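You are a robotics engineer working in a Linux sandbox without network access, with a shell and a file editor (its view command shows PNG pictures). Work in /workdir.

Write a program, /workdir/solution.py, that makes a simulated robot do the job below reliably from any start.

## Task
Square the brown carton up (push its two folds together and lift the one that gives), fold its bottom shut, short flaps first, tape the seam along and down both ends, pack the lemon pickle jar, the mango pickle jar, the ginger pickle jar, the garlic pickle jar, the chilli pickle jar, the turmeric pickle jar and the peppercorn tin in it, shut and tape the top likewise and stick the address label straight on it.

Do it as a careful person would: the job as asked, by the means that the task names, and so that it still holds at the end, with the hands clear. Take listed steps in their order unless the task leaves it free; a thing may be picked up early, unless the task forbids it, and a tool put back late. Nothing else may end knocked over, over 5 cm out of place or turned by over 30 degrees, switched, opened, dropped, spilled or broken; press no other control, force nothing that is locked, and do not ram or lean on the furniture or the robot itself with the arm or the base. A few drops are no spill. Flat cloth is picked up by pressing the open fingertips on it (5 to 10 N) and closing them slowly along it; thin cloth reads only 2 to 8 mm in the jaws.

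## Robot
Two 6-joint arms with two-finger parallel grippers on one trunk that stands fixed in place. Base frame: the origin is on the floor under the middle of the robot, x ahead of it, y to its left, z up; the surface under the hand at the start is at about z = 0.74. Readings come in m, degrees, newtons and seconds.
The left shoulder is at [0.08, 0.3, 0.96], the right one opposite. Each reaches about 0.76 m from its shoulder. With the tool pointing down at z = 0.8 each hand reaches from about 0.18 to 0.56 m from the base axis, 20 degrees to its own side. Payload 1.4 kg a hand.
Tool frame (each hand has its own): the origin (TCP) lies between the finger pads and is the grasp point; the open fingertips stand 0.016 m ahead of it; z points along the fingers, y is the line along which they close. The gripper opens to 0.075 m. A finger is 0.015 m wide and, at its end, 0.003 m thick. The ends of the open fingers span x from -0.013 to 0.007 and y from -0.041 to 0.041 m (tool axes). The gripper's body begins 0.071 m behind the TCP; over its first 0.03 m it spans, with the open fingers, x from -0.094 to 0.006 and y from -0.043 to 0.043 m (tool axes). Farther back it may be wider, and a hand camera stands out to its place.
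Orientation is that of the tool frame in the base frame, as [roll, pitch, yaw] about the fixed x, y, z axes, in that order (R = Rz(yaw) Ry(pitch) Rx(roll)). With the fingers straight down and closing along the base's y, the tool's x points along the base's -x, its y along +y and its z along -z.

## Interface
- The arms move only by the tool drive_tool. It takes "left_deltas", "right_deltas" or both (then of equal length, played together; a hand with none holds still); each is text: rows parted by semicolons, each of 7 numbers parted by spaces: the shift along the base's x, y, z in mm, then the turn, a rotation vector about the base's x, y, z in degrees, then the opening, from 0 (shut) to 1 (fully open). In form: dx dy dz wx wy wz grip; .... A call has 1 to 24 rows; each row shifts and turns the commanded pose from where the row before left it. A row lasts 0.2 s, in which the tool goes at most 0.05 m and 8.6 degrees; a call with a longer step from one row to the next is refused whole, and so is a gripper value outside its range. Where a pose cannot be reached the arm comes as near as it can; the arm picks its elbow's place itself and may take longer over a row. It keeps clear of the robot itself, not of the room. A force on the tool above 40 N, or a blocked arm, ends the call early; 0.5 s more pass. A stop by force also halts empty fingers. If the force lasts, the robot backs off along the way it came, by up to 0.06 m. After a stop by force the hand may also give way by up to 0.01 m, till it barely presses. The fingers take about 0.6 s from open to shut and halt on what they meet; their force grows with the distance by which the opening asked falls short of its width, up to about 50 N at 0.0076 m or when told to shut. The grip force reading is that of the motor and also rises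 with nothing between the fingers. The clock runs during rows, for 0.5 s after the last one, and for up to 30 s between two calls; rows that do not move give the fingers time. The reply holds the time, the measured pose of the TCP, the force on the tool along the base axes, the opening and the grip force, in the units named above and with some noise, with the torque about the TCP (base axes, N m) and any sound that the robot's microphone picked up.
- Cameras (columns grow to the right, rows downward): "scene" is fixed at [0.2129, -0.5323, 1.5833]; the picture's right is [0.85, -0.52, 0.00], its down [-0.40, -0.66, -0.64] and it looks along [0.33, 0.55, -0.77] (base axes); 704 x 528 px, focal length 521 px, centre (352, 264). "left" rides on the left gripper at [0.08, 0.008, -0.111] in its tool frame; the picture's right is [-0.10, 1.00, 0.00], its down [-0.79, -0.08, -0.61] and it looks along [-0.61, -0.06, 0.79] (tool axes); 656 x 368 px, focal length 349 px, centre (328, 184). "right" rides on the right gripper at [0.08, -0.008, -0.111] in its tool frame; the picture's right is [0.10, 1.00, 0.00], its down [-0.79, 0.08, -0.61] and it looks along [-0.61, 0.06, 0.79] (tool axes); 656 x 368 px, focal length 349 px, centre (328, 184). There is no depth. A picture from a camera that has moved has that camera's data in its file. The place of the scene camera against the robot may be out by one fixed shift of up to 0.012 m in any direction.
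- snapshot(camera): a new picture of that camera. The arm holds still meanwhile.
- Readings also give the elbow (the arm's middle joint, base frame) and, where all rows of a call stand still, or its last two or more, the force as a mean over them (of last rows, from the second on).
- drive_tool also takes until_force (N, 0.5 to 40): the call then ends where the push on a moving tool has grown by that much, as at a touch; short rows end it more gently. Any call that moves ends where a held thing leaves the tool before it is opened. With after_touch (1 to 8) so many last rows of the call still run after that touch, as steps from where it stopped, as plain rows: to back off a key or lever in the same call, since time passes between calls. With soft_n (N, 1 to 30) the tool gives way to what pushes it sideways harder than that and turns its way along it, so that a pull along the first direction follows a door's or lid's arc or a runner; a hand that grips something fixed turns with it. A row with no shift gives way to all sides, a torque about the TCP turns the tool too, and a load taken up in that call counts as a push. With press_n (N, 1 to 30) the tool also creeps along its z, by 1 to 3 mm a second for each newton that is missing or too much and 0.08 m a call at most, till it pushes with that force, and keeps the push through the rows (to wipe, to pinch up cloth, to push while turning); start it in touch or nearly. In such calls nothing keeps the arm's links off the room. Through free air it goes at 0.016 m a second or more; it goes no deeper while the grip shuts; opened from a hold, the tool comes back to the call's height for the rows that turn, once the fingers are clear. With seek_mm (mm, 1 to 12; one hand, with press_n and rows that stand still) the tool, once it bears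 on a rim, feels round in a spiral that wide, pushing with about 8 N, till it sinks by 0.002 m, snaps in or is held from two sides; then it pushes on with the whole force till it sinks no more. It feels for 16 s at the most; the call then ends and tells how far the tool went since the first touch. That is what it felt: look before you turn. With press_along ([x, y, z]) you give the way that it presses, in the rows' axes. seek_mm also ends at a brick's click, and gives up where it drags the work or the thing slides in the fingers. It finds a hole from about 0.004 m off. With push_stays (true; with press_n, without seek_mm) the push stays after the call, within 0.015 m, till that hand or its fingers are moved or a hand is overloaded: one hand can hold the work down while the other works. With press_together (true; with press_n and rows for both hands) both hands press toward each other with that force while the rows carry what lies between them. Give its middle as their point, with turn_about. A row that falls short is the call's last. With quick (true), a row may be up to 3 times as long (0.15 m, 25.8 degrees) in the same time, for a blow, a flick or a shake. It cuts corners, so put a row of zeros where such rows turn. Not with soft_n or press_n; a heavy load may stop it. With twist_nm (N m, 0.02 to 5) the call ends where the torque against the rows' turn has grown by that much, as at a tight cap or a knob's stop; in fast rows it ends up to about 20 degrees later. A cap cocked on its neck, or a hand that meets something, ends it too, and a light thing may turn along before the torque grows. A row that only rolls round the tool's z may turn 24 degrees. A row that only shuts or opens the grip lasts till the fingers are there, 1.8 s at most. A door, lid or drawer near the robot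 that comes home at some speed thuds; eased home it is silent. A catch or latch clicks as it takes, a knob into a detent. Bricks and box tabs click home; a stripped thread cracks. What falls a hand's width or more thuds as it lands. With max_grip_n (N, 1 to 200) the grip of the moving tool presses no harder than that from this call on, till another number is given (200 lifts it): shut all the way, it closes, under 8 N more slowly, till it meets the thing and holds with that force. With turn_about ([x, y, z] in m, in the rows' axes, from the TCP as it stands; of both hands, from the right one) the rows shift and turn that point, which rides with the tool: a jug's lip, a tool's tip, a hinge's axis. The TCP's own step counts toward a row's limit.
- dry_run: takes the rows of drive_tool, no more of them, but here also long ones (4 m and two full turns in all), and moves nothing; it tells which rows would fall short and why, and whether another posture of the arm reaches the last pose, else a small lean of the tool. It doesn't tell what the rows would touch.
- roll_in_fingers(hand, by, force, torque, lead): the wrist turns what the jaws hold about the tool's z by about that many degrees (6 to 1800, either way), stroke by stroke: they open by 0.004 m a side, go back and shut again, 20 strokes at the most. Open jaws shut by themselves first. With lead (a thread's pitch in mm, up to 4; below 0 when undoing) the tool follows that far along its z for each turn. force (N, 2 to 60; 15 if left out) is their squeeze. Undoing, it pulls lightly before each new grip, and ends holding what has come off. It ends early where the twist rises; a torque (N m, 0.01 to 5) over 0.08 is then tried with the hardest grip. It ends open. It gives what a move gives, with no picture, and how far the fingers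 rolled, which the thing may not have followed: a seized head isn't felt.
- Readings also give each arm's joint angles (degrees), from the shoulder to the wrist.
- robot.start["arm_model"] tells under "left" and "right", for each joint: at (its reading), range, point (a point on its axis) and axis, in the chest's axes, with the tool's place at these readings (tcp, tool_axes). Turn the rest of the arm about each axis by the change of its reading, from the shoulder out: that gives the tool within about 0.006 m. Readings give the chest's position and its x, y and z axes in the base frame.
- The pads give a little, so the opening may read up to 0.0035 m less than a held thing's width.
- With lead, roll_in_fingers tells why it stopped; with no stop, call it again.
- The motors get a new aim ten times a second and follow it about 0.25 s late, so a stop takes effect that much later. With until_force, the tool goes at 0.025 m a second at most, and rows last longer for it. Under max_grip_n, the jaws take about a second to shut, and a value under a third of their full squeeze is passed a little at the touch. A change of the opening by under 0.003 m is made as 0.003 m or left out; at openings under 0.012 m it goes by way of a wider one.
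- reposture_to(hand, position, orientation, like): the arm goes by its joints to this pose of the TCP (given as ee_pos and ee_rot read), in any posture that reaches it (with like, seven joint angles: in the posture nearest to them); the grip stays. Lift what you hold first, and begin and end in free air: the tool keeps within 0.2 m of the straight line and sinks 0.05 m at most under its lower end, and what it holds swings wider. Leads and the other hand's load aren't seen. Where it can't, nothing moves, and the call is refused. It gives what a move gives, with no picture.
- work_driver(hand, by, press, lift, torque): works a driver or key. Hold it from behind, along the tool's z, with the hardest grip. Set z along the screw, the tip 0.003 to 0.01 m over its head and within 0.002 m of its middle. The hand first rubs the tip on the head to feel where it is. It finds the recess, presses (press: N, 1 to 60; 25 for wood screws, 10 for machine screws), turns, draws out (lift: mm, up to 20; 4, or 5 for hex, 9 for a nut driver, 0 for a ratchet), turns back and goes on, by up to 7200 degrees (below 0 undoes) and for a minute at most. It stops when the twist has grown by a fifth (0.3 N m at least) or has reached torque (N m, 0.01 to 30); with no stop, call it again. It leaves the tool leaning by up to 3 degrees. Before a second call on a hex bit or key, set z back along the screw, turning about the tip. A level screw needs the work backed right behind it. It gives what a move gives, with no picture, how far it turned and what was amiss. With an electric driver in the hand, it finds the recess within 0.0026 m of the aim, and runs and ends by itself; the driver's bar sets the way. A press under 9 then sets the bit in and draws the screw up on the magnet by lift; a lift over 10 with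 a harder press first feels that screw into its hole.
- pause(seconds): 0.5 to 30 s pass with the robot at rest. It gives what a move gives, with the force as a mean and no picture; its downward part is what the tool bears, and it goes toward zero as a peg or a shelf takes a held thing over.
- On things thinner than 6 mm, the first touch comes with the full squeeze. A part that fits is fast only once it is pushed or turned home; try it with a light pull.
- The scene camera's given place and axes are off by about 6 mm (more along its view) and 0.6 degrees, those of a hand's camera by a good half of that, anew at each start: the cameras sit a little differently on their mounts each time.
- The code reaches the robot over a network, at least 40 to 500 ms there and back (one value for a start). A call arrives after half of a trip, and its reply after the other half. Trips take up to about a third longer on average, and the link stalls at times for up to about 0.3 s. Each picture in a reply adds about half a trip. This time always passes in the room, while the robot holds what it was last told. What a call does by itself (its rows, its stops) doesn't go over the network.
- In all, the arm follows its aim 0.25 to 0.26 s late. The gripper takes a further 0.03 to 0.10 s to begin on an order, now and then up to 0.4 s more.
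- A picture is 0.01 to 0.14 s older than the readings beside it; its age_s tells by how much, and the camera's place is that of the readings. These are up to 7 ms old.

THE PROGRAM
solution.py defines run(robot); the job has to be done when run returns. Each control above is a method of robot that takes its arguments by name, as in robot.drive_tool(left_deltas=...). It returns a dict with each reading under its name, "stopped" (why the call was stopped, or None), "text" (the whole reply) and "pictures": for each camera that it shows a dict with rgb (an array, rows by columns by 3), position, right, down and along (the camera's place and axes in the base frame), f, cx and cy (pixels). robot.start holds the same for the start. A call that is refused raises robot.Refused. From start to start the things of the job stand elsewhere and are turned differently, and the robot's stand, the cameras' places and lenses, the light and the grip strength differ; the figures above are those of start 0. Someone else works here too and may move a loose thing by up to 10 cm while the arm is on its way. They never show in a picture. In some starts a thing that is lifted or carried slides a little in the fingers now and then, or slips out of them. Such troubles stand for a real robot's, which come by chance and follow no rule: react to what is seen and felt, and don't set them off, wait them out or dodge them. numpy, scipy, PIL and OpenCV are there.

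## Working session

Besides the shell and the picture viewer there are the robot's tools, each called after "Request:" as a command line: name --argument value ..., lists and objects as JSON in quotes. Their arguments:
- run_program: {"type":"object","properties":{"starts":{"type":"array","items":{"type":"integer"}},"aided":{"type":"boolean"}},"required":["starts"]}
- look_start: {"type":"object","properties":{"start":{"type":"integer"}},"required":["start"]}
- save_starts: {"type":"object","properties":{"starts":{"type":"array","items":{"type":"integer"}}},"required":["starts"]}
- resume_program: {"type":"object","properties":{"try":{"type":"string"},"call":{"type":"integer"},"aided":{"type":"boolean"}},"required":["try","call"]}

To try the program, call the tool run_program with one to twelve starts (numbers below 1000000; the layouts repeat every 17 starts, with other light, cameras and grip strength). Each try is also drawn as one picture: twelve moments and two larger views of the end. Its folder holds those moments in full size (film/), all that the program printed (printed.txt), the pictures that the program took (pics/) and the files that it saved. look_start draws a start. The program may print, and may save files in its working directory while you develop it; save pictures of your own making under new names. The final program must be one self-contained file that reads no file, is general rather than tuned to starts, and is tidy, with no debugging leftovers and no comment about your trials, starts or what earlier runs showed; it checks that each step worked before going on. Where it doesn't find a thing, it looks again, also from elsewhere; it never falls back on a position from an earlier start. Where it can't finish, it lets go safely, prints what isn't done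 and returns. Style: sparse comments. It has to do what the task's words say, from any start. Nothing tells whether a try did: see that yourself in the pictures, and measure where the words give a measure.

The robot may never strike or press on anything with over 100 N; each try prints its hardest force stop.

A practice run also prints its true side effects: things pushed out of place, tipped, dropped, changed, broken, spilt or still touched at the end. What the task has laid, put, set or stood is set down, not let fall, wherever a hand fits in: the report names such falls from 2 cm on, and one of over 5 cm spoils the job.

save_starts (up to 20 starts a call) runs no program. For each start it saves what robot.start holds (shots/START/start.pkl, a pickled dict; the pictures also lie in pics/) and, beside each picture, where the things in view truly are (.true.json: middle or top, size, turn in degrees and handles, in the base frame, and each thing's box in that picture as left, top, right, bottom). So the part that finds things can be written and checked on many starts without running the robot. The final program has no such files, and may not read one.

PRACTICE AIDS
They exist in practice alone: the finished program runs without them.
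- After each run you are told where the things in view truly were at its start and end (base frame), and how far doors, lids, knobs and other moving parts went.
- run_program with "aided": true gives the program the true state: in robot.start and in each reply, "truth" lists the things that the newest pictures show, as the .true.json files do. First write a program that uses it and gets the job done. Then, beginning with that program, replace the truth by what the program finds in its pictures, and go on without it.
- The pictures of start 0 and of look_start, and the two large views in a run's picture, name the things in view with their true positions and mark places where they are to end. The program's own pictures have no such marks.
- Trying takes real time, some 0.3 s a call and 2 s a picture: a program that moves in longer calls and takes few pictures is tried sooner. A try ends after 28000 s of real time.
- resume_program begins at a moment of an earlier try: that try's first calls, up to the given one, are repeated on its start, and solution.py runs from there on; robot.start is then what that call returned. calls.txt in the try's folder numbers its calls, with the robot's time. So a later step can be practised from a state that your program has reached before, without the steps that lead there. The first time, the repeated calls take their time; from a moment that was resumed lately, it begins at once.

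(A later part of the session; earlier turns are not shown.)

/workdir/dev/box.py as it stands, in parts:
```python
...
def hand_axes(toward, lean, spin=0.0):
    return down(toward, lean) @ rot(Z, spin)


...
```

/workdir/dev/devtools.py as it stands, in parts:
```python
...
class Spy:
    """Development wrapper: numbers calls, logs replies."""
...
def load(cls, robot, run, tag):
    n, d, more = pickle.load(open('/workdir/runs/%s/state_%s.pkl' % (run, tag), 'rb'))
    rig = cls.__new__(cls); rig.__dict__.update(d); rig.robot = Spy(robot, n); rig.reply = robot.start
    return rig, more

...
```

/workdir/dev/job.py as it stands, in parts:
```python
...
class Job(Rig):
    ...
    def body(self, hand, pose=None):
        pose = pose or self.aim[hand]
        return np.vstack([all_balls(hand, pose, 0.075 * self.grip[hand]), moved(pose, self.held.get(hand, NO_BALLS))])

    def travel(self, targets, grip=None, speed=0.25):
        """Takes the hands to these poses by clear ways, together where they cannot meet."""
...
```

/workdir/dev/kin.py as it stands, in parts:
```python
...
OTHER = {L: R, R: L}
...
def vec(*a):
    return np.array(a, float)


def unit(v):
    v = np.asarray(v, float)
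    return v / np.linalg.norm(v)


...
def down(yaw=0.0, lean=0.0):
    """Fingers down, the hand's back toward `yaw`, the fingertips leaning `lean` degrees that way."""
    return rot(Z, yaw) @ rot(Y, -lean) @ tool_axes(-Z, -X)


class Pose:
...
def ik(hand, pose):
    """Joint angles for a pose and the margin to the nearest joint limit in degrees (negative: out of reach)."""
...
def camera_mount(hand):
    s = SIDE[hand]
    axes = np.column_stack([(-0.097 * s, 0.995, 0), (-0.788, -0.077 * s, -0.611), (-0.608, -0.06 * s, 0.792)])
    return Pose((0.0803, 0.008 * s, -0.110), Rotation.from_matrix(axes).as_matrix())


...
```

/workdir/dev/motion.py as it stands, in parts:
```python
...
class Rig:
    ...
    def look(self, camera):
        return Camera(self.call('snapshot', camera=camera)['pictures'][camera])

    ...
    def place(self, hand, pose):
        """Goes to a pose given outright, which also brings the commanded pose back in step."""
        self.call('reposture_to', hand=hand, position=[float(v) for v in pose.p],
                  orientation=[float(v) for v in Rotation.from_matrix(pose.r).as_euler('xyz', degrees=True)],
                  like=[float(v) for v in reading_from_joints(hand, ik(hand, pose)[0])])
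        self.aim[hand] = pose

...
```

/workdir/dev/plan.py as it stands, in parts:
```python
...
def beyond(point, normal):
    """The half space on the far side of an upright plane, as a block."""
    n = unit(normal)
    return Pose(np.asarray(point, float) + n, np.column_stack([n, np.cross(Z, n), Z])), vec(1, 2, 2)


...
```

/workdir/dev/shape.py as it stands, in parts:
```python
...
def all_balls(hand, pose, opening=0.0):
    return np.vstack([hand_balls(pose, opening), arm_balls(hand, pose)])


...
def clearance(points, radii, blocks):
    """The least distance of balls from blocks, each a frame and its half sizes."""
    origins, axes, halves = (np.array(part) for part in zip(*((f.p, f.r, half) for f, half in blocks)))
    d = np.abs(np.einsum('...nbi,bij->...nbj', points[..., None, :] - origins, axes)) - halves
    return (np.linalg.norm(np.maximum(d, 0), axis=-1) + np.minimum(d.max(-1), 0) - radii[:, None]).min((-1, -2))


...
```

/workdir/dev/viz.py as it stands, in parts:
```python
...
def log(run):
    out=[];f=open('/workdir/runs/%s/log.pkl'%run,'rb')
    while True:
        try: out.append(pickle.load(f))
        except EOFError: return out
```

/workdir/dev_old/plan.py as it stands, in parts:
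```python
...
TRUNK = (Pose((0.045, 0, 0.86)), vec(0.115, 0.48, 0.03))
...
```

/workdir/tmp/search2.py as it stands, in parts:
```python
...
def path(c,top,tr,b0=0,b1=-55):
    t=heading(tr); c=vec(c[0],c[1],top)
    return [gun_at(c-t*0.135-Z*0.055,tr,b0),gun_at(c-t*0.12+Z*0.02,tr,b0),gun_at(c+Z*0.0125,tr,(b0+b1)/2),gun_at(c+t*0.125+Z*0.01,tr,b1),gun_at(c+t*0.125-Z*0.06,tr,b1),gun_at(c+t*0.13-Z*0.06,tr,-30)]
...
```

Request:
resume_program --try "075_start6" --call 637 --aided true

```text
start 6: the program ran to its end; ended at 932 s after 24 calls; force stops 0; side effects: pc mango on the floor; pc mango was dropped, not set down; picture: runs/076_start6/film.png
truly, at the start (base frame, m): brown carton middle [0.435, 0.03, 0.742], turned -90.0 degrees; lemon pickle jar middle [0.26, 0.24, 0.775], turned -124.0 degrees; brown carton inside top [0.393, 0.03, 0.823], turned -90.0 degrees; mango pickle jar middle [0.376, 0.186, 0.775], turned -51.0 degrees; ginger pickle jar middle [0.609, 0.344, 0.775], turned -44.0 degrees; garlic pickle jar middle [0.402, 0.403, 0.775], turned 85.0 degrees; chilli pickle jar middle [0.565, 0.22, 0.775], turned 149.0 degrees; turmeric pickle jar middle [0.604, 0.131, 0.775], turned -24.0 degrees; peppercorn tin middle [0.643, 0.263, 0.766], turned 78.0 degrees; address label middle [0.65, -0.31, 0.815], turned -90.0 degrees; brown carton back bottom flap middle [0.346, -0.13, 0.751], turned to 0.0 degrees (shut 90.0, open 0.0); brown carton front bottom flap middle [0.346, 0.03, 0.742], turned to 0.0 degrees (shut 90.0, open 0.0); brown carton left bottom flap middle [0.35, 0.06, 0.748], turned to 0.0 degrees (shut 90.0, open 0.0); brown carton right bottom flap middle [0.35, -0.16, 0.745], turned to -0.0 degrees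 (shut 90.0, open 0.0); brown carton back wall middle [0.435, -0.13, 0.751], turned to 178.0 degrees (shut 90.0, open 0.0); brown carton left wall middle [0.435, 0.06, 0.748], turned to 2.0 degrees (shut 90.0, open 0.0)
truly, at the end (base frame, m): brown carton middle [0.406, -0.127, 0.79], turned 142.0 degrees; mango pickle jar middle [0.23, 0.473, 0.025], turned -90.0 degrees; address label middle [0.446, -0.103, 0.841], turned -132.0 degrees; brown carton right top flap middle [0.401, -0.018, 0.834], turned to 89.9 degrees (shut 90.0, open 0.0); brown carton right wall middle [0.369, 0.007, 0.79], turned to 89.9 degrees (shut 90.0, open 0.0); brown carton front top flap middle [0.432, -0.095, 0.838], turned to 90.2 degrees (shut 90.0, open 0.0); brown carton back top flap middle [0.483, -0.03, 0.838], turned to 89.9 degrees (shut 90.0, open 0.0); brown carton right bottom flap middle [0.401, -0.018, 0.745], turned to 89.7 degrees (shut 90.0, open 0.0); brown carton left top flap middle [0.513, -0.106, 0.834], turned to 89.9 degrees (shut 90.0, open 0.0); brown carton back wall middle [0.508, 0.002, 0.79], turned to 90.1 degrees (shut 90.0, open 0.0); brown carton left wall middle [0.545, -0.131, 0.79], turned to 89.9 degrees (shut 90.0, open 0.0); red tape gun middle [0.471, -0.376, 0.769], turned 40.0 degrees; carton leaflet middle [0.784, 0.03, 0.873], turned -90.0 degrees
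truly, parts that move: brown carton back bottom flap turns from 90 (shut) to 0 (open) degrees: 0 at the start, 0 to 0 on the way, 0 at the end; brown carton front bottom flap turns from 90 (shut) to 0 (open) degrees: 0 at the start, 0 to 0 on the way, 0 at the end; brown carton left bottom flap turns from 90 (shut) to 0 (open) degrees: 0 at the start, 0 to 0 on the way, 0 at the end; brown carton right bottom flap turns from 90 (shut) to 0 (open) degrees: -0 at the start, -0 to 89.7 on the way, 89.7 at the end; brown carton back wall turns from 90 (shut) to 0 (open) degrees: 178 at the start, 90.1 to 178 on the way, 90.1 at the end; brown carton left wall turns from 90 (shut) to 0 (open) degrees: 2 at the start, 2 to 89.9 on the way, 89.9 at the end; brown carton right top flap turns from 90 (shut) to 0 (open) degrees: 89.9 at the start, 89.9 to 89.9 on the way, 89.9 at the end; brown carton right wall turns from 90 (shut) to 0 (open) degrees: 89.9 at the start, 89.9 to 89.9 on the way, 89.9 at the end
hover s (array([-18.,  36.,  39.]), -3, 36, [0.846, 0.907]) [22. 35. 71.] [ 1. -2. -1.]
lay s (array([-19.,  33.,  33.]), -3, 36, [0.84, 0.903]) [22. 33. 64.] [ 1. -1.  1.]
lay s (array([-22.,  37.,  25.]), -4, 25, [0.84, 0.886]) [26. 35. 47.] [-3.  4.  1.]
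lay s (array([-20.,  39.,  17.]), -4, 16, [0.84, 0.871]) [32. 36. 33.] [-1.  2.  1.]
lay s (array([-17.,  39.,  10.]), -4, 2, [0.84, 0.856]) [35. 36. 18.] [-1.  2.  1.]
laid r (array([-17.,  39.,  10.]), -4, 2, [0.84, 0.856]) [35. 36. 18.] [-1.  2.  1.]
SAVED laid at call 650 t 921.5
open r (array([-16.,  39.,   7.]), -4, 4, [0.84, 0.851]) [35. 37. 20.] [-1.  2.  0.]
back s (array([-16.,  39.,   7.]), -4, 3, [0.84, 0.849]) [50. 35. 24.] [-3.  5.  1.]
back s (array([-16.,  39.,   3.]), -4, 1, [0.84, 0.842]) [70. 34. 24.] [-4.  7.  1.]
back s (array([-16.,  39.,   3.]), -4, 1, [0.84, 0.842]) [105.  35.  24.] [-3.  4.  1.]
free r (array([-16.,  39.,   3.]), -4, 1, [0.84, 0.842]) [106.  33.  76.] [ 3. -6. -1.]
free s (array([-16.,  39.,   3.]), -4, 1, [0.84, 0.842]) [106.  33.  76.] [ 3. -6. -1.]
SAVED free at call 661 t 931.1
```

```bash
cd /workdir; cat dev/layouts.py dev/viz.py; cat > tmp/t.py <<'E'
import pickle
f=open('runs/068_start6/log.pkl','rb')
while True:
    n,name,a,r=pickle.load(f)
    if name=='snapshot' and a['camera']=='left' and len(r['truth'])>6:
        for t in r['truth'][:9]: print({k:v for k,v in t.items() if k not in('foot_top_z',)})
        print(r['cams']); break
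E
python tmp/t.py | cut -c1-330
```

```text
import json,glob,math,numpy as np
def layout(s):
    T={}
    for f in sorted(glob.glob('/workdir/shots/%d/pics/*.true.json'%s)+glob.glob('/workdir/shots/%d/*.true.json'%s)):
        j=json.load(open(f)); j=j if isinstance(j,list) else j.get('things',j)
        for t in j: T.setdefault(t['name'],t)
    return T
import json,sys,pickle
sys.path.insert(0,'/workdir/tmp')
from motion import *
from PIL import Image,ImageDraw
from mont import mont
np.set_printoptions(precision=4,suppress=True,linewidth=170)
def cam(path):
    path=path.replace('.png','')
    j=json.load(open(path+'.json'));j['rgb']=np.array(Image.open(path+'.png').convert('RGB'))
    return Camera(j)
def ortho(c,x0,x1,y0,y1,z,res=0.0005,grid=0.02,gamma=0.7):
    xs=np.arange(x1,x0,-res);ys=np.arange(y1,y0,-res)
    P=np.stack([xs[:,None]+0*ys,ys+0*xs[:,None],np.full((len(xs),len(ys)),z)],-1)
    uv=c.project(P).astype(np.float32)
    im=cv2.remap(c.rgb,uv[...,0],uv[...,1],cv2.INTER_CUBIC)
    im=Image.fromarray((255*(im/255.)**gamma).astype(np.uint8));d=ImageDraw.Draw(im,'RGBA')
    if grid:
        for x in np.arange(np.ceil(x0/grid)*grid,x1,grid): d.line([(0,(x1-x)/res),(im.width,(x1-x)/res)],fill=(0,255,255,70));d.text((0,(x1-x)/res),'%.2f'%x,fill=(0,0,255,255))
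        for y in np.arange(np.ceil(y0/grid)*grid,y1,grid): d.line([((y1-y)/res,0),((y1-y)/res,im.height)],fill=(0,255,255,70));d.text(((y1-y)/res,0),'%.2f'%y,fill=(0,0,255,255))
    return im
def log(run):
    out=[];f=open('/workdir/runs/%s/log.pkl'%run,'rb')
    while True:
        try: out.append(pickle.load(f))
        except EOFError: return out
{'name': 'brown carton', 'centre': [0.32, -0.022, 0.79], 'size': [0.22, 0.096, 0.004], 'yaw': 139.0, 'tilt': 90}
{'name': 'lemon pickle jar', 'centre': [0.26, 0.24, 0.775], 'size': [0.05, 0.05, 0.07], 'yaw': -124.0, 'tilt': 0}
{'name': 'mango pickle jar', 'centre': [0.23, 0.473, 0.025], 'size': [0.05, 0.05, 0.07], 'yaw': -90.0, 'tilt': 90}
{'name': 'ginger pickle jar', 'centre': [0.609, 0.344, 0.775], 'size': [0.05, 0.05, 0.07], 'yaw': -44.0, 'tilt': 0}
{'name': 'garlic pickle jar', 'centre': [0.402, 0.403, 0.775], 'size': [0.05, 0.05, 0.07], 'yaw': 85.0, 'tilt': 0}
{'name': 'chilli pickle jar', 'centre': [0.565, 0.22, 0.775], 'size': [0.05, 0.05, 0.07], 'yaw': 149.0, 'tilt': 0}
{'name': 'turmeric pickle jar', 'centre': [0.604, 0.131, 0.775], 'size': [0.05, 0.05, 0.07], 'yaw': -24.0, 'tilt': 0}
{'name': 'peppercorn tin', 'centre': [0.643, 0.263, 0.766], 'size': [0.043, 0.043, 0.052], 'yaw': 78.0, 'tilt': 0}
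{'name': 'address label', 'centre': [0.65, -0.31, 0.815], 'size': [0.076, 0.114, 0.0], 'yaw': -90.0, 'tilt': 0}
{'left': {'position': array([0.2027, 0.3629, 0.8858]), 'right': array([0.913 , 0.4037, 0.0588]), 'down': array([ 0.0719, -0.301 ,  0.951 ]), 'along': array([ 0.4017, -0.864 , -0.3038]), 'f': 348.7, 'cx': 328.0, 'cy': 184.0, 'age_s': 0.098}}
```

```bash
cd /workdir; cat > solution.py <<'E'
import sys; sys.path.insert(0,'/workdir/dev')
from job import *
from devtools import *
import time
def run(robot):
    t0=time.time()
    g=Job(Spy(robot)); g.held={}
    g.blocks={'low':(Pose((0.5,0,0.74)),vec(0.4,1,0.1)),'board':(Pose((0.85,0,0.9)),vec(0.25,1,0.17)),'wall':beyond((0,0.47,0),Y)}
    g.place(L,g.pose[L]); g.place(R,g.pose[R])
    park={L:Pose((0.27,0.36,1.0),down(0)),R:Pose((0.2,-0.55,0.98),down(-60))}
    g.travel(park,grip={L:0,R:0}); g.look('scene')
    rnd=np.random.default_rng(int(abs(g.reply['left_ee_pos'][0])*1e4))
    for h,targets in ((L,[(0.45,0.28),(0.3,0.3),(0.58,0.25),(0.42,0.0),(0.45,0.2),(0.45,0.1),(0.5,0.3),(0.42,0.0)]),(R,[(0.42,-0.02),(0.45,-0.38),(0.65,-0.33),(0.42,-0.02),(0.45,-0.2),(0.45,0.05),(0.42,-0.1)])):
        for t in targets:
            for k in range(3000):
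                r=hand_axes(rnd.uniform(-180,180),rnd.uniform(0,45),rnd.uniform(-180,180)); m=Pose(r=r)@camera_mount(h)
                ray=m.r@unit((0,-0.2,1))
                if ray[2]>-0.65: continue
                eye=vec(*t,0.76)-ray*rnd.uniform(0.28,0.45); p=Pose(eye-m.p,r)
                if ik(h,p)[1]<10 or p.p[2]<0.89: continue
                b=all_balls(h,p)
                if clearance(b[:,:3],b[:,3],list(g.blocks.values()))<0.03 or clearance(b[:-11,:3],b[:-11,3],[TRUNK])<0.04 or gap(b,g.body(OTHER[h]))<0.05: continue
                try: g.travel({h:p})
                except Trouble as e: print(e); continue
                g.look(h); break
        g.travel({h:park[h]})
    print('real',time.time()-t0,time.strftime('%H:%M:%S'))
E
```

```text
(no output)
```

Request:
run_program --starts '[17,18,22,28,31,33]' --aided true

```text
start 17: the program crashed; ended at 5 s after 4 calls; force stops 0; side effects: none; picture: runs/077_start17/film.png
truly, at the start (base frame, m): brown carton middle [0.401, 0.014, 0.742], turned -78.0 degrees; lemon pickle jar middle [0.308, 0.204, 0.775], turned 126.0 degrees; brown carton inside top [0.36, 0.005, 0.824], turned -78.0 degrees; mango pickle jar middle [0.564, 0.45, 0.775], turned 49.0 degrees; ginger pickle jar middle [0.432, 0.452, 0.775], turned 179.0 degrees; garlic pickle jar middle [0.304, 0.289, 0.775], turned 35.0 degrees; chilli pickle jar middle [0.623, 0.077, 0.775], turned -30.0 degrees; turmeric pickle jar middle [0.412, 0.331, 0.775], turned 7.0 degrees; peppercorn tin middle [0.55, 0.165, 0.766], turned -175.0 degrees; address label middle [0.766, -0.304, 0.815], turned -66.0 degrees; brown carton left bottom flap middle [0.312, 0.026, 0.748], turned to 0.0 degrees (shut 90.0, open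 0.0); brown carton front bottom flap middle [0.315, -0.004, 0.742], turned to -0.0 degrees (shut 90.0, open 0.0); brown carton left wall middle [0.395, 0.044, 0.748], turned to 2.0 degrees (shut 90.0, open 0.0); brown carton back bottom flap middle [0.349, -0.161, 0.751], turned to 0.0 degrees (shut 90.0, open 0.0); brown carton right bottom flap middle [0.359, -0.189, 0.745], turned to -0.0 degrees (shut 90.0, open 0.0); brown carton back wall middle [0.435, -0.142, 0.751], turned to 178.0 degrees (shut 90.0, open 0.0)
truly, at the end (base frame, m): brown carton middle [0.401, 0.014, 0.742], turned -78.0 degrees; lemon pickle jar middle [0.308, 0.204, 0.775], turned 126.0 degrees; brown carton inside top [0.36, 0.005, 0.824], turned -78.0 degrees; mango pickle jar middle [0.564, 0.45, 0.775], turned 49.0 degrees; ginger pickle jar middle [0.432, 0.452, 0.775], turned 179.0 degrees; garlic pickle jar middle [0.304, 0.289, 0.775], turned 35.0 degrees; chilli pickle jar middle [0.623, 0.077, 0.775], turned -30.0 degrees; turmeric pickle jar middle [0.412, 0.331, 0.775], turned 7.0 degrees; peppercorn tin middle [0.55, 0.165, 0.766], turned -175.0 degrees; address label middle [0.766, -0.304, 0.815], turned -66.0 degrees; slatted press cage middle [0.345, -0.65, 0.768], turned -90.0 degrees; lemon half middle [0.435, -0.585, 0.757], turned -90.0 degrees; lemon coaster middle [0.435, -0.585, 0.743], turned -90.0 degrees; ribbed drain disc middle [0.425, -0.69, 0.746], turned -90.0 degrees; red tape gun middle [0.433, -0.37, 0.769], turned 0.0 degrees; wooden plunger middle [0.525, -0.635, 0.765], turned -90.0 degrees
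truly, parts that move: brown carton left bottom flap turns from 90 (shut) to 0 (open) degrees: 0 at the start, 0 to 0 on the way, 0 at the end; brown carton front bottom flap turns from 90 (shut) to 0 (open) degrees: -0 at the start, -0 to -0 on the way, -0 at the end; brown carton left wall turns from 90 (shut) to 0 (open) degrees: 2 at the start, 2 to 2 on the way, 2 at the end; brown carton back bottom flap turns from 90 (shut) to 0 (open) degrees: 0 at the start, 0 to 0 on the way, 0 at the end; brown carton right bottom flap turns from 90 (shut) to 0 (open) degrees: -0 at the start, -0 to -0 on the way, -0 at the end; brown carton back wall turns from 90 (shut) to 0 (open) degrees: 178 at the start, 178 to 178 on the way, 178 at the end; brown carton left top flap turns from 90 (shut) to 0 (open) degrees: 0 at the start, 0 to 0 on the way, 0 at the end
Traceback (most recent call last):
  File "solution.py", line 12, in run
    rnd=np.random.default_rng(int(abs(g.reply['left_ee_pos'][0])*1e4))
                                      ~~~~~~~^^^^^^^^^^^^^^^
KeyError: 'left_ee_pos'

start 18: the program crashed; ended at 5 s after 4 calls; force stops 0; side effects: none; picture: runs/077_start18/film.png
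truly, at the start (base frame, m): brown carton middle [0.396, -0.011, 0.742], turned -100.0 degrees; lemon pickle jar middle [0.498, 0.161, 0.775], turned 104.0 degrees; brown carton inside top [0.354, -0.003, 0.823], turned -100.0 degrees; mango pickle jar middle [0.265, 0.215, 0.775], turned 162.0 degrees; ginger pickle jar middle [0.386, 0.178, 0.775], turned -117.0 degrees; garlic pickle jar middle [0.505, 0.296, 0.775], turned 149.0 degrees; chilli pickle jar middle [0.585, 0.089, 0.775], turned -107.0 degrees; turmeric pickle jar middle [0.619, 0.296, 0.775], turned 59.0 degrees; peppercorn tin middle [0.579, -0.012, 0.766], turned 5.0 degrees; address label middle [0.649, -0.354, 0.815], turned -66.0 degrees; brown carton back bottom flap middle [0.28, -0.152, 0.751], turned to 0.0 degrees (shut 90.0, open 0.0); brown carton front bottom flap middle [0.308, 0.005, 0.742], turned to 0.0 degrees (shut 90.0, open 0.0); brown carton left bottom flap middle [0.318, 0.034, 0.748], turned to 0.0 degrees (shut 90.0, open 0.0); brown carton right bottom flap middle [0.278, -0.182, 0.745], turned to -0.0 degrees (shut 90.0, open 0.0); brown carton back wall middle [0.367, -0.168, 0.751], turned to 178.0 degrees (shut 90.0, open 0.0); brown carton left wall middle [0.401, 0.019, 0.748], turned to 2.0 degrees (shut 90.0, open 0.0)
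truly, at the end (base frame, m): brown carton middle [0.396, -0.011, 0.742], turned -100.0 degrees; lemon pickle jar middle [0.498, 0.161, 0.775], turned 104.0 degrees; brown carton inside top [0.354, -0.003, 0.823], turned -100.0 degrees; mango pickle jar middle [0.265, 0.215, 0.775], turned 162.0 degrees; ginger pickle jar middle [0.386, 0.178, 0.775], turned -117.0 degrees; garlic pickle jar middle [0.505, 0.296, 0.775], turned 149.0 degrees; chilli pickle jar middle [0.585, 0.089, 0.775], turned -107.0 degrees; turmeric pickle jar middle [0.619, 0.296, 0.775], turned 59.0 degrees; peppercorn tin middle [0.579, -0.012, 0.766], turned 5.0 degrees; address label middle [0.649, -0.354, 0.815], turned -66.0 degrees; slatted press cage middle [0.295, -0.7, 0.768], turned -90.0 degrees; lemon half middle [0.385, -0.635, 0.757], turned -90.0 degrees; lemon coaster middle [0.385, -0.635, 0.743], turned -90.0 degrees; red tape gun middle [0.383, -0.42, 0.769], turned 0.0 degrees; wooden plunger middle [0.475, -0.685, 0.765], turned -90.0 degrees; brown carton left bottom flap middle [0.318, 0.034, 0.748], turned to 0.0 degrees (shut 90.0, open 0.0)
truly, parts that move: brown carton back bottom flap turns from 90 (shut) to 0 (open) degrees: 0 at the start, 0 to 0 on the way, 0 at the end; brown carton front bottom flap turns from 90 (shut) to 0 (open) degrees: 0 at the start, 0 to 0 on the way, 0 at the end; brown carton left bottom flap turns from 90 (shut) to 0 (open) degrees: 0 at the start, 0 to 0 on the way, 0 at the end; brown carton right bottom flap turns from 90 (shut) to 0 (open) degrees: -0 at the start, -0 to -0 on the way, -0 at the end; brown carton back wall turns from 90 (shut) to 0 (open) degrees: 178 at the start, 178 to 178 on the way, 178 at the end; brown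 carton left wall turns from 90 (shut) to 0 (open) degrees: 2 at the start, 2 to 2 on the way, 2 at the end; brown carton right wall turns from 90 (shut) to 0 (open) degrees: 2 at the start, 2 to 2 on the way, 2 at the end
Traceback (most recent call last):
  File "solution.py", line 12, in run
    rnd=np.random.default_rng(int(abs(g.reply['left_ee_pos'][0])*1e4))
                                      ~~~~~~~^^^^^^^^^^^^^^^
KeyError: 'left_ee_pos'

start 22: the program crashed; ended at 7 s after 4 calls; force stops 0; side effects: none; picture: runs/077_start22/film.png
truly, at the start (base frame, m): brown carton middle [0.403, 0.038, 0.742], turned -69.0 degrees; lemon pickle jar middle [0.436, 0.296, 0.775], turned 19.0 degrees; brown carton inside top [0.363, 0.023, 0.823], turned -69.0 degrees; mango pickle jar middle [0.353, 0.232, 0.775], turned -27.0 degrees; ginger pickle jar middle [0.298, 0.366, 0.775], turned 144.0 degrees; garlic pickle jar middle [0.646, 0.294, 0.775], turned 17.0 degrees; chilli pickle jar middle [0.469, 0.209, 0.775], turned -118.0 degrees; turmeric pickle jar middle [0.403, 0.408, 0.775], turned -31.0 degrees; peppercorn tin middle [0.62, 0.145, 0.766], turned -84.0 degrees; address label middle [0.678, -0.339, 0.815], turned -119.0 degrees; brown carton left bottom flap middle [0.313, 0.035, 0.748], turned to 0.0 degrees (shut 90.0, open 0.0); brown carton front bottom flap middle [0.32, 0.006, 0.742], turned to 0.0 degrees (shut 90.0, open 0.0); brown carton left wall middle [0.392, 0.066, 0.748], turned to 2.0 degrees (shut 90.0, open 0.0); brown carton back bottom flap middle [0.378, -0.143, 0.751], turned to 0.0 degrees (shut 90.0, open 0.0); brown carton right bottom flap middle [0.393, -0.17, 0.745], turned to -0.0 degrees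 (shut 90.0, open 0.0); brown carton back wall middle [0.461, -0.111, 0.751], turned to 178.0 degrees (shut 90.0, open 0.0)
truly, at the end (base frame, m): brown carton middle [0.403, 0.038, 0.742], turned -69.0 degrees; lemon pickle jar middle [0.436, 0.296, 0.775], turned 19.0 degrees; brown carton inside top [0.363, 0.023, 0.823], turned -69.0 degrees; mango pickle jar middle [0.353, 0.232, 0.775], turned -27.0 degrees; ginger pickle jar middle [0.298, 0.366, 0.775], turned 144.0 degrees; garlic pickle jar middle [0.646, 0.294, 0.775], turned 17.0 degrees; chilli pickle jar middle [0.469, 0.209, 0.775], turned -118.0 degrees; turmeric pickle jar middle [0.403, 0.408, 0.775], turned -31.0 degrees; peppercorn tin middle [0.62, 0.145, 0.766], turned -84.0 degrees; address label middle [0.678, -0.339, 0.815], turned -119.0 degrees; slatted press cage middle [0.345, -0.65, 0.768], turned -90.0 degrees; lemon half middle [0.435, -0.585, 0.757], turned -90.0 degrees; lemon coaster middle [0.435, -0.585, 0.743], turned -90.0 degrees; ribbed drain disc middle [0.425, -0.69, 0.746], turned -90.0 degrees; red tape gun middle [0.433, -0.37, 0.769], turned 0.0 degrees; wooden plunger middle [0.525, -0.635, 0.765], turned -90.0 degrees
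truly, parts that move: brown carton left bottom flap turns from 90 (shut) to 0 (open) degrees: 0 at the start, 0 to 0 on the way, 0 at the end; brown carton front bottom flap turns from 90 (shut) to 0 (open) degrees: 0 at the start, 0 to 0 on the way, 0 at the end; brown carton left wall turns from 90 (shut) to 0 (open) degrees: 2 at the start, 2 to 2 on the way, 2 at the end; brown carton back bottom flap turns from 90 (shut) to 0 (open) degrees: 0 at the start, 0 to 0 on the way, 0 at the end; brown carton right bottom flap turns from 90 (shut) to 0 (open) degrees: -0 at the start, -0 to -0 on the way, -0 at the end; brown carton back wall turns from 90 (shut) to 0 (open) degrees: 178 at the start, 178 to 178 on the way, 178 at the end; brown carton left top flap turns from 90 (shut) to 0 (open) degrees: 0 at the start, 0 to 0 on the way, 0 at the end; brown carton front top flap turns from 90 (shut) to 0 (open) degrees: 0 at the start, 0 to 0 on the way, 0 at the end
Traceback (most recent call last):
  File "solution.py", line 12, in run
    rnd=np.random.default_rng(int(abs(g.reply['left_ee_pos'][0])*1e4))
                                      ~~~~~~~^^^^^^^^^^^^^^^
KeyError: 'left_ee_pos'

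start 28: the program crashed; ended at 6 s after 4 calls; force stops 0; side effects: none; picture: runs/077_start28/film.png
truly, at the start (base frame, m): lemon pickle jar middle [0.309, 0.192, 0.775], turned -137.0 degrees; brown carton inside top [0.434, 0.013, 0.824], turned -101.0 degrees; mango pickle jar middle [0.397, 0.37, 0.775], turned -34.0 degrees; ginger pickle jar middle [0.48, 0.359, 0.775], turned 13.0 degrees; garlic pickle jar middle [0.606, 0.123, 0.775], turned -96.0 degrees; chilli pickle jar middle [0.637, -0.006, 0.775], turned 4.0 degrees; turmeric pickle jar middle [0.67, 0.308, 0.775], turned -163.0 degrees; peppercorn tin middle [0.465, 0.23, 0.766], turned 60.0 degrees; address label middle [0.646, -0.319, 0.815], turned -100.0 degrees; brown carton back bottom flap middle [0.359, -0.135, 0.751], turned to 0.0 degrees (shut 90.0, open 0.0); brown carton right bottom flap middle [0.357, -0.166, 0.745], turned to -0.0 degrees (shut 90.0, open 0.0); brown carton front bottom flap middle [0.388, 0.022, 0.742], turned to -0.0 degrees (shut 90.0, open 0.0); brown carton left bottom flap middle [0.397, 0.051, 0.748], turned to 0.0 degrees (shut 90.0, open 0.0); brown carton back wall middle [0.446, -0.152, 0.751], turned to 178.0 degrees (shut 90.0, open 0.0); brown carton right wall middle [0.441, -0.181, 0.745], turned to 2.0 degrees (shut 90.0, open 0.0); brown carton left wall middle [0.481, 0.035, 0.748], turned to 2.0 degrees (shut 90.0, open 0.0)
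truly, at the end (base frame, m): lemon pickle jar middle [0.309, 0.192, 0.775], turned -137.0 degrees; brown carton inside top [0.434, 0.013, 0.824], turned -101.0 degrees; mango pickle jar middle [0.397, 0.37, 0.775], turned -34.0 degrees; ginger pickle jar middle [0.48, 0.359, 0.775], turned 13.0 degrees; garlic pickle jar middle [0.606, 0.123, 0.775], turned -96.0 degrees; chilli pickle jar middle [0.637, -0.006, 0.775], turned 4.0 degrees; turmeric pickle jar middle [0.67, 0.308, 0.775], turned -163.0 degrees; peppercorn tin middle [0.465, 0.23, 0.766], turned 60.0 degrees; address label middle [0.646, -0.319, 0.815], turned -100.0 degrees; slatted press cage middle [0.345, -0.7, 0.768], turned -90.0 degrees; lemon half middle [0.435, -0.635, 0.757], turned -90.0 degrees; lemon coaster middle [0.435, -0.635, 0.743], turned -90.0 degrees; red tape gun middle [0.434, -0.42, 0.769], turned 0.0 degrees; ribbed drain disc middle [0.425, -0.74, 0.746], turned -90.0 degrees; brown carton left bottom flap middle [0.397, 0.051, 0.748], turned to 0.0 degrees (shut 90.0, open 0.0); wooden plunger middle [0.525, -0.685, 0.765], turned -90.0 degrees
truly, parts that move: brown carton back bottom flap turns from 90 (shut) to 0 (open) degrees: 0 at the start, 0 to 0 on the way, 0 at the end; brown carton right bottom flap turns from 90 (shut) to 0 (open) degrees: -0 at the start, -0 to -0 on the way, -0 at the end; brown carton front bottom flap turns from 90 (shut) to 0 (open) degrees: -0 at the start, -0 to -0 on the way, -0 at the end; brown carton left bottom flap turns from 90 (shut) to 0 (open) degrees: 0 at the start, 0 to 0 on the way, 0 at the end; brown carton back wall turns from 90 (shut) to 0 (open) degrees: 178 at the start, 178 to 178 on the way, 178 at the end;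 brown carton right wall turns from 90 (shut) to 0 (open) degrees: 2 at the start, 2 to 2 on the way, 2 at the end; brown carton left wall turns from 90 (shut) to 0 (open) degrees: 2 at the start, 2 to 2 on the way, 2 at the end
Traceback (most recent call last):
  File "solution.py", line 12, in run
    rnd=np.random.default_rng(int(abs(g.reply['left_ee_pos'][0])*1e4))
                                      ~~~~~~~^^^^^^^^^^^^^^^
KeyError: 'left_ee_pos'

start 31: the program crashed; ended at 5 s after 4 calls; force stops 0; side effects: none; picture: runs/077_start31/film.png
truly, at the start (base frame, m): brown carton middle [0.385, 0.06, 0.742], turned -59.0 degrees; lemon pickle jar middle [0.442, 0.264, 0.775], turned 56.0 degrees; brown carton inside top [0.349, 0.038, 0.823], turned -59.0 degrees; mango pickle jar middle [0.442, 0.372, 0.775], turned 156.0 degrees; ginger pickle jar middle [0.332, 0.242, 0.775], turned 112.0 degrees; garlic pickle jar middle [0.573, 0.392, 0.775], turned -70.0 degrees; chilli pickle jar middle [0.537, 0.306, 0.775], turned 110.0 degrees; turmeric pickle jar middle [0.302, 0.32, 0.775], turned 3.0 degrees; peppercorn tin middle [0.582, 0.077, 0.766], turned -100.0 degrees; address label middle [0.679, -0.308, 0.815], turned -76.0 degrees; brown carton left bottom flap middle [0.297, 0.041, 0.748], turned to 0.0 degrees (shut 90.0, open 0.0); brown carton front bottom flap middle [0.309, 0.013, 0.742], turned to 0.0 degrees (shut 90.0, open 0.0); brown carton left wall middle [0.369, 0.085, 0.748], turned to 2.0 degrees (shut 90.0, open 0.0); brown carton back bottom flap middle [0.393, -0.123, 0.751], turned to 0.0 degrees (shut 90.0, open 0.0); brown carton right bottom flap middle [0.412, -0.147, 0.745], turned to -0.0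 degrees (shut 90.0, open 0.0); brown carton back wall middle [0.469, -0.077, 0.751], turned to 178.0 degrees (shut 90.0, open 0.0)
truly, at the end (base frame, m): brown carton middle [0.385, 0.06, 0.742], turned -59.0 degrees; lemon pickle jar middle [0.442, 0.264, 0.775], turned 56.0 degrees; brown carton inside top [0.349, 0.038, 0.823], turned -59.0 degrees; mango pickle jar middle [0.442, 0.372, 0.775], turned 156.0 degrees; ginger pickle jar middle [0.332, 0.242, 0.775], turned 112.0 degrees; garlic pickle jar middle [0.573, 0.392, 0.775], turned -70.0 degrees; chilli pickle jar middle [0.537, 0.306, 0.775], turned 110.0 degrees; turmeric pickle jar middle [0.302, 0.32, 0.775], turned 3.0 degrees; peppercorn tin middle [0.582, 0.077, 0.766], turned -100.0 degrees; address label middle [0.679, -0.308, 0.815], turned -76.0 degrees; slatted press cage middle [0.345, -0.65, 0.768], turned -90.0 degrees; lemon half middle [0.435, -0.585, 0.757], turned -90.0 degrees; lemon coaster middle [0.435, -0.585, 0.743], turned -90.0 degrees; ribbed drain disc middle [0.425, -0.69, 0.746], turned -90.0 degrees; juice cup middle [0.365, -0.78, 0.758], turned -90.0 degrees; red tape gun middle [0.433, -0.37, 0.769], turned 0.0 degrees
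truly, parts that move: brown carton left bottom flap turns from 90 (shut) to 0 (open) degrees: 0 at the start, 0 to 0 on the way, 0 at the end; brown carton front bottom flap turns from 90 (shut) to 0 (open) degrees: 0 at the start, 0 to 0 on the way, 0 at the end; brown carton left wall turns from 90 (shut) to 0 (open) degrees: 2 at the start, 2 to 2 on the way, 2 at the end; brown carton back bottom flap turns from 90 (shut) to 0 (open) degrees: 0 at the start, 0 to 0 on the way, 0 at the end; brown carton right bottom flap turns from 90 (shut) to 0 (open) degrees: -0 at the start, -0 to -0 on the way, -0 at the end; brown carton back wall turns from 90 (shut) to 0 (open) degrees: 178 at the start, 178 to 178 on the way, 178 at the end
Traceback (most recent call last):
  File "solution.py", line 12, in run
    rnd=np.random.default_rng(int(abs(g.reply['left_ee_pos'][0])*1e4))
                                      ~~~~~~~^^^^^^^^^^^^^^^
KeyError: 'left_ee_pos'

start 33: the program crashed; ended at 7 s after 4 calls; force stops 0; side effects: none; picture: runs/077_start33/film.png
truly, at the start (base frame, m): brown carton middle [0.485, 0.03, 0.742], turned -90.0 degrees; lemon pickle jar middle [0.614, 0.384, 0.775], turned -97.0 degrees; brown carton inside top [0.443, 0.03, 0.823], turned -90.0 degrees; mango pickle jar middle [0.659, 0.267, 0.775], turned -32.0 degrees; ginger pickle jar middle [0.664, 0.148, 0.775], turned 95.0 degrees; garlic pickle jar middle [0.4, 0.392, 0.775], turned -12.0 degrees; chilli pickle jar middle [0.47, 0.221, 0.775], turned 180.0 degrees; turmeric pickle jar middle [0.373, 0.186, 0.775], turned 87.0 degrees; peppercorn tin middle [0.652, -0.042, 0.766], turned -121.0 degrees; address label middle [0.7, -0.31, 0.815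], turned -90.0 degrees; brown carton back bottom flap middle [0.396, -0.13, 0.751], turned to 0.0 degrees (shut 90.0, open 0.0); brown carton front bottom flap middle [0.396, 0.03, 0.742], turned to 0.0 degrees (shut 90.0, open 0.0); brown carton right bottom flap middle [0.4, -0.16, 0.745], turned to -0.0 degrees (shut 90.0, open 0.0); brown carton left bottom flap middle [0.4, 0.06, 0.748], turned to 0.0 degrees (shut 90.0, open 0.0); brown carton back wall middle [0.485, -0.13, 0.751], turned to 178.0 degrees (shut 90.0, open 0.0); brown carton right wall middle [0.485, -0.16, 0.745], turned to 2.0 degrees (shut 90.0, open 0.0)
truly, at the end (base frame, m): brown carton middle [0.485, 0.03, 0.742], turned -90.0 degrees; lemon pickle jar middle [0.614, 0.384, 0.775], turned -97.0 degrees; brown carton inside top [0.443, 0.03, 0.823], turned -90.0 degrees; mango pickle jar middle [0.659, 0.267, 0.775], turned -32.0 degrees; ginger pickle jar middle [0.664, 0.148, 0.775], turned 95.0 degrees; garlic pickle jar middle [0.4, 0.392, 0.775], turned -12.0 degrees; chilli pickle jar middle [0.47, 0.221, 0.775], turned 180.0 degrees; turmeric pickle jar middle [0.373, 0.186, 0.775], turned 87.0 degrees; peppercorn tin middle [0.652, -0.042, 0.766], turned -121.0 degrees; address label middle [0.7, -0.31, 0.815], turned -90.0 degrees; slatted press cage middle [0.395, -0.65, 0.768], turned -90.0 degrees; lemon half middle [0.485, -0.585, 0.757], turned -90.0 degrees; lemon coaster middle [0.485, -0.585, 0.743], turned -90.0 degrees; ribbed drain disc middle [0.475, -0.69, 0.746], turned -90.0 degrees; brown carton left bottom flap middle [0.4, 0.06, 0.748], turned to 0.0 degrees (shut 90.0, open 0.0); red tape gun middle [0.483, -0.37, 0.769], turned 0.0 degrees
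truly, parts that move: brown carton back bottom flap turns from 90 (shut) to 0 (open) degrees: 0 at the start, 0 to 0 on the way, 0 at the end; brown carton front bottom flap turns from 90 (shut) to 0 (open) degrees: 0 at the start, 0 to 0 on the way, 0 at the end; brown carton right bottom flap turns from 90 (shut) to 0 (open) degrees: -0 at the start, -0 to -0 on the way, -0 at the end; brown carton left bottom flap turns from 90 (shut) to 0 (open) degrees: 0 at the start, 0 to 0 on the way, 0 at the end; brown carton back wall turns from 90 (shut) to 0 (open) degrees: 178 at the start, 178 to 178 on the way, 178 at the end; brown carton right wall turns from 90 (shut) to 0 (open) degrees: 2 at the start, 2 to 2 on the way, 2 at the end; brown carton left wall turns from 90 (shut) to 0 (open) degrees: 2 at the start, 2 to 2 on the way, 2 at the end
Traceback (most recent call last):
  File "solution.py", line 12, in run
    rnd=np.random.default_rng(int(abs(g.reply['left_ee_pos'][0])*1e4))
                                      ~~~~~~~^^^^^^^^^^^^^^^
KeyError: 'left_ee_pos'
```

```bash
cd /workdir; ls; ls dev tmp | head -100; wc -l dev/*.py; cat solution.py
```

```text
dev
dev_old
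pics
runs
shots
solution.py
start0
tmp
dev:
__pycache__
box.py
devtools.py
gun.py
jars.py
job.py
kin.py
layouts.py
motion.py
plan.py
shape.py
viz.py

tmp:
__pycache__
a.png
a1.py
a2.py
a3.py
a4.py
a5.py
b.png
c.png
c1.py
chk1.py
chk2.py
d.png
lay.py
lg.py
m.png
m.sh
mont.py
o2
p.sh
scan1.py
search1.py
search2.py
t.py
   31 dev/box.py
  107 dev/devtools.py
   33 dev/gun.py
   34 dev/jars.py
  208 dev/job.py
  212 dev/kin.py
    7 dev/layouts.py
  141 dev/motion.py
   70 dev/plan.py
  112 dev/shape.py
   25 dev/viz.py
  980 total
import sys; sys.path.insert(0,'/workdir/dev')
from job import *
from devtools import *
import time
def run(robot):
    t0=time.time()
    g=Job(Spy(robot)); g.held={}
    g.blocks={'low':(Pose((0.5,0,0.74)),vec(0.4,1,0.1)),'board':(Pose((0.85,0,0.9)),vec(0.25,1,0.17)),'wall':beyond((0,0.47,0),Y)}
    g.place(L,g.pose[L]); g.place(R,g.pose[R])
    park={L:Pose((0.27,0.36,1.0),down(0)),R:Pose((0.2,-0.55,0.98),down(-60))}
    g.travel(park,grip={L:0,R:0}); g.look('scene')
    rnd=np.random.default_rng(int(abs(g.reply['left_ee_pos'][0])*1e4))
    for h,targets in ((L,[(0.45,0.28),(0.3,0.3),(0.58,0.25),(0.42,0.0),(0.45,0.2),(0.45,0.1),(0.5,0.3),(0.42,0.0)]),(R,[(0.42,-0.02),(0.45,-0.38),(0.65,-0.33),(0.42,-0.02),(0.45,-0.2),(0.45,0.05),(0.42,-0.1)])):
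        for t in targets:
            for k in range(3000):
                r=hand_axes(rnd.uniform(-180,180),rnd.uniform(0,45),rnd.uniform(-180,180)); m=Pose(r=r)@camera_mount(h)
                ray=m.r@unit((0,-0.2,1))
                if ray[2]>-0.65: continue
                eye=vec(*t,0.76)-ray*rnd.uniform(0.28,0.45); p=Pose(eye-m.p,r)
                if ik(h,p)[1]<10 or p.p[2]<0.89: continue
                b=all_balls(h,p)
                if clearance(b[:,:3],b[:,3],list(g.blocks.values()))<0.03 or clearance(b[:-11,:3],b[:-11,3],[TRUNK])<0.04 or gap(b,g.body(OTHER[h]))<0.05: continue
                try: g.travel({h:p})
                except Trouble as e: print(e); continue
                g.look(h); break
        g.travel({h:park[h]})
    print('real',time.time()-t0,time.strftime('%H:%M:%S'))
```

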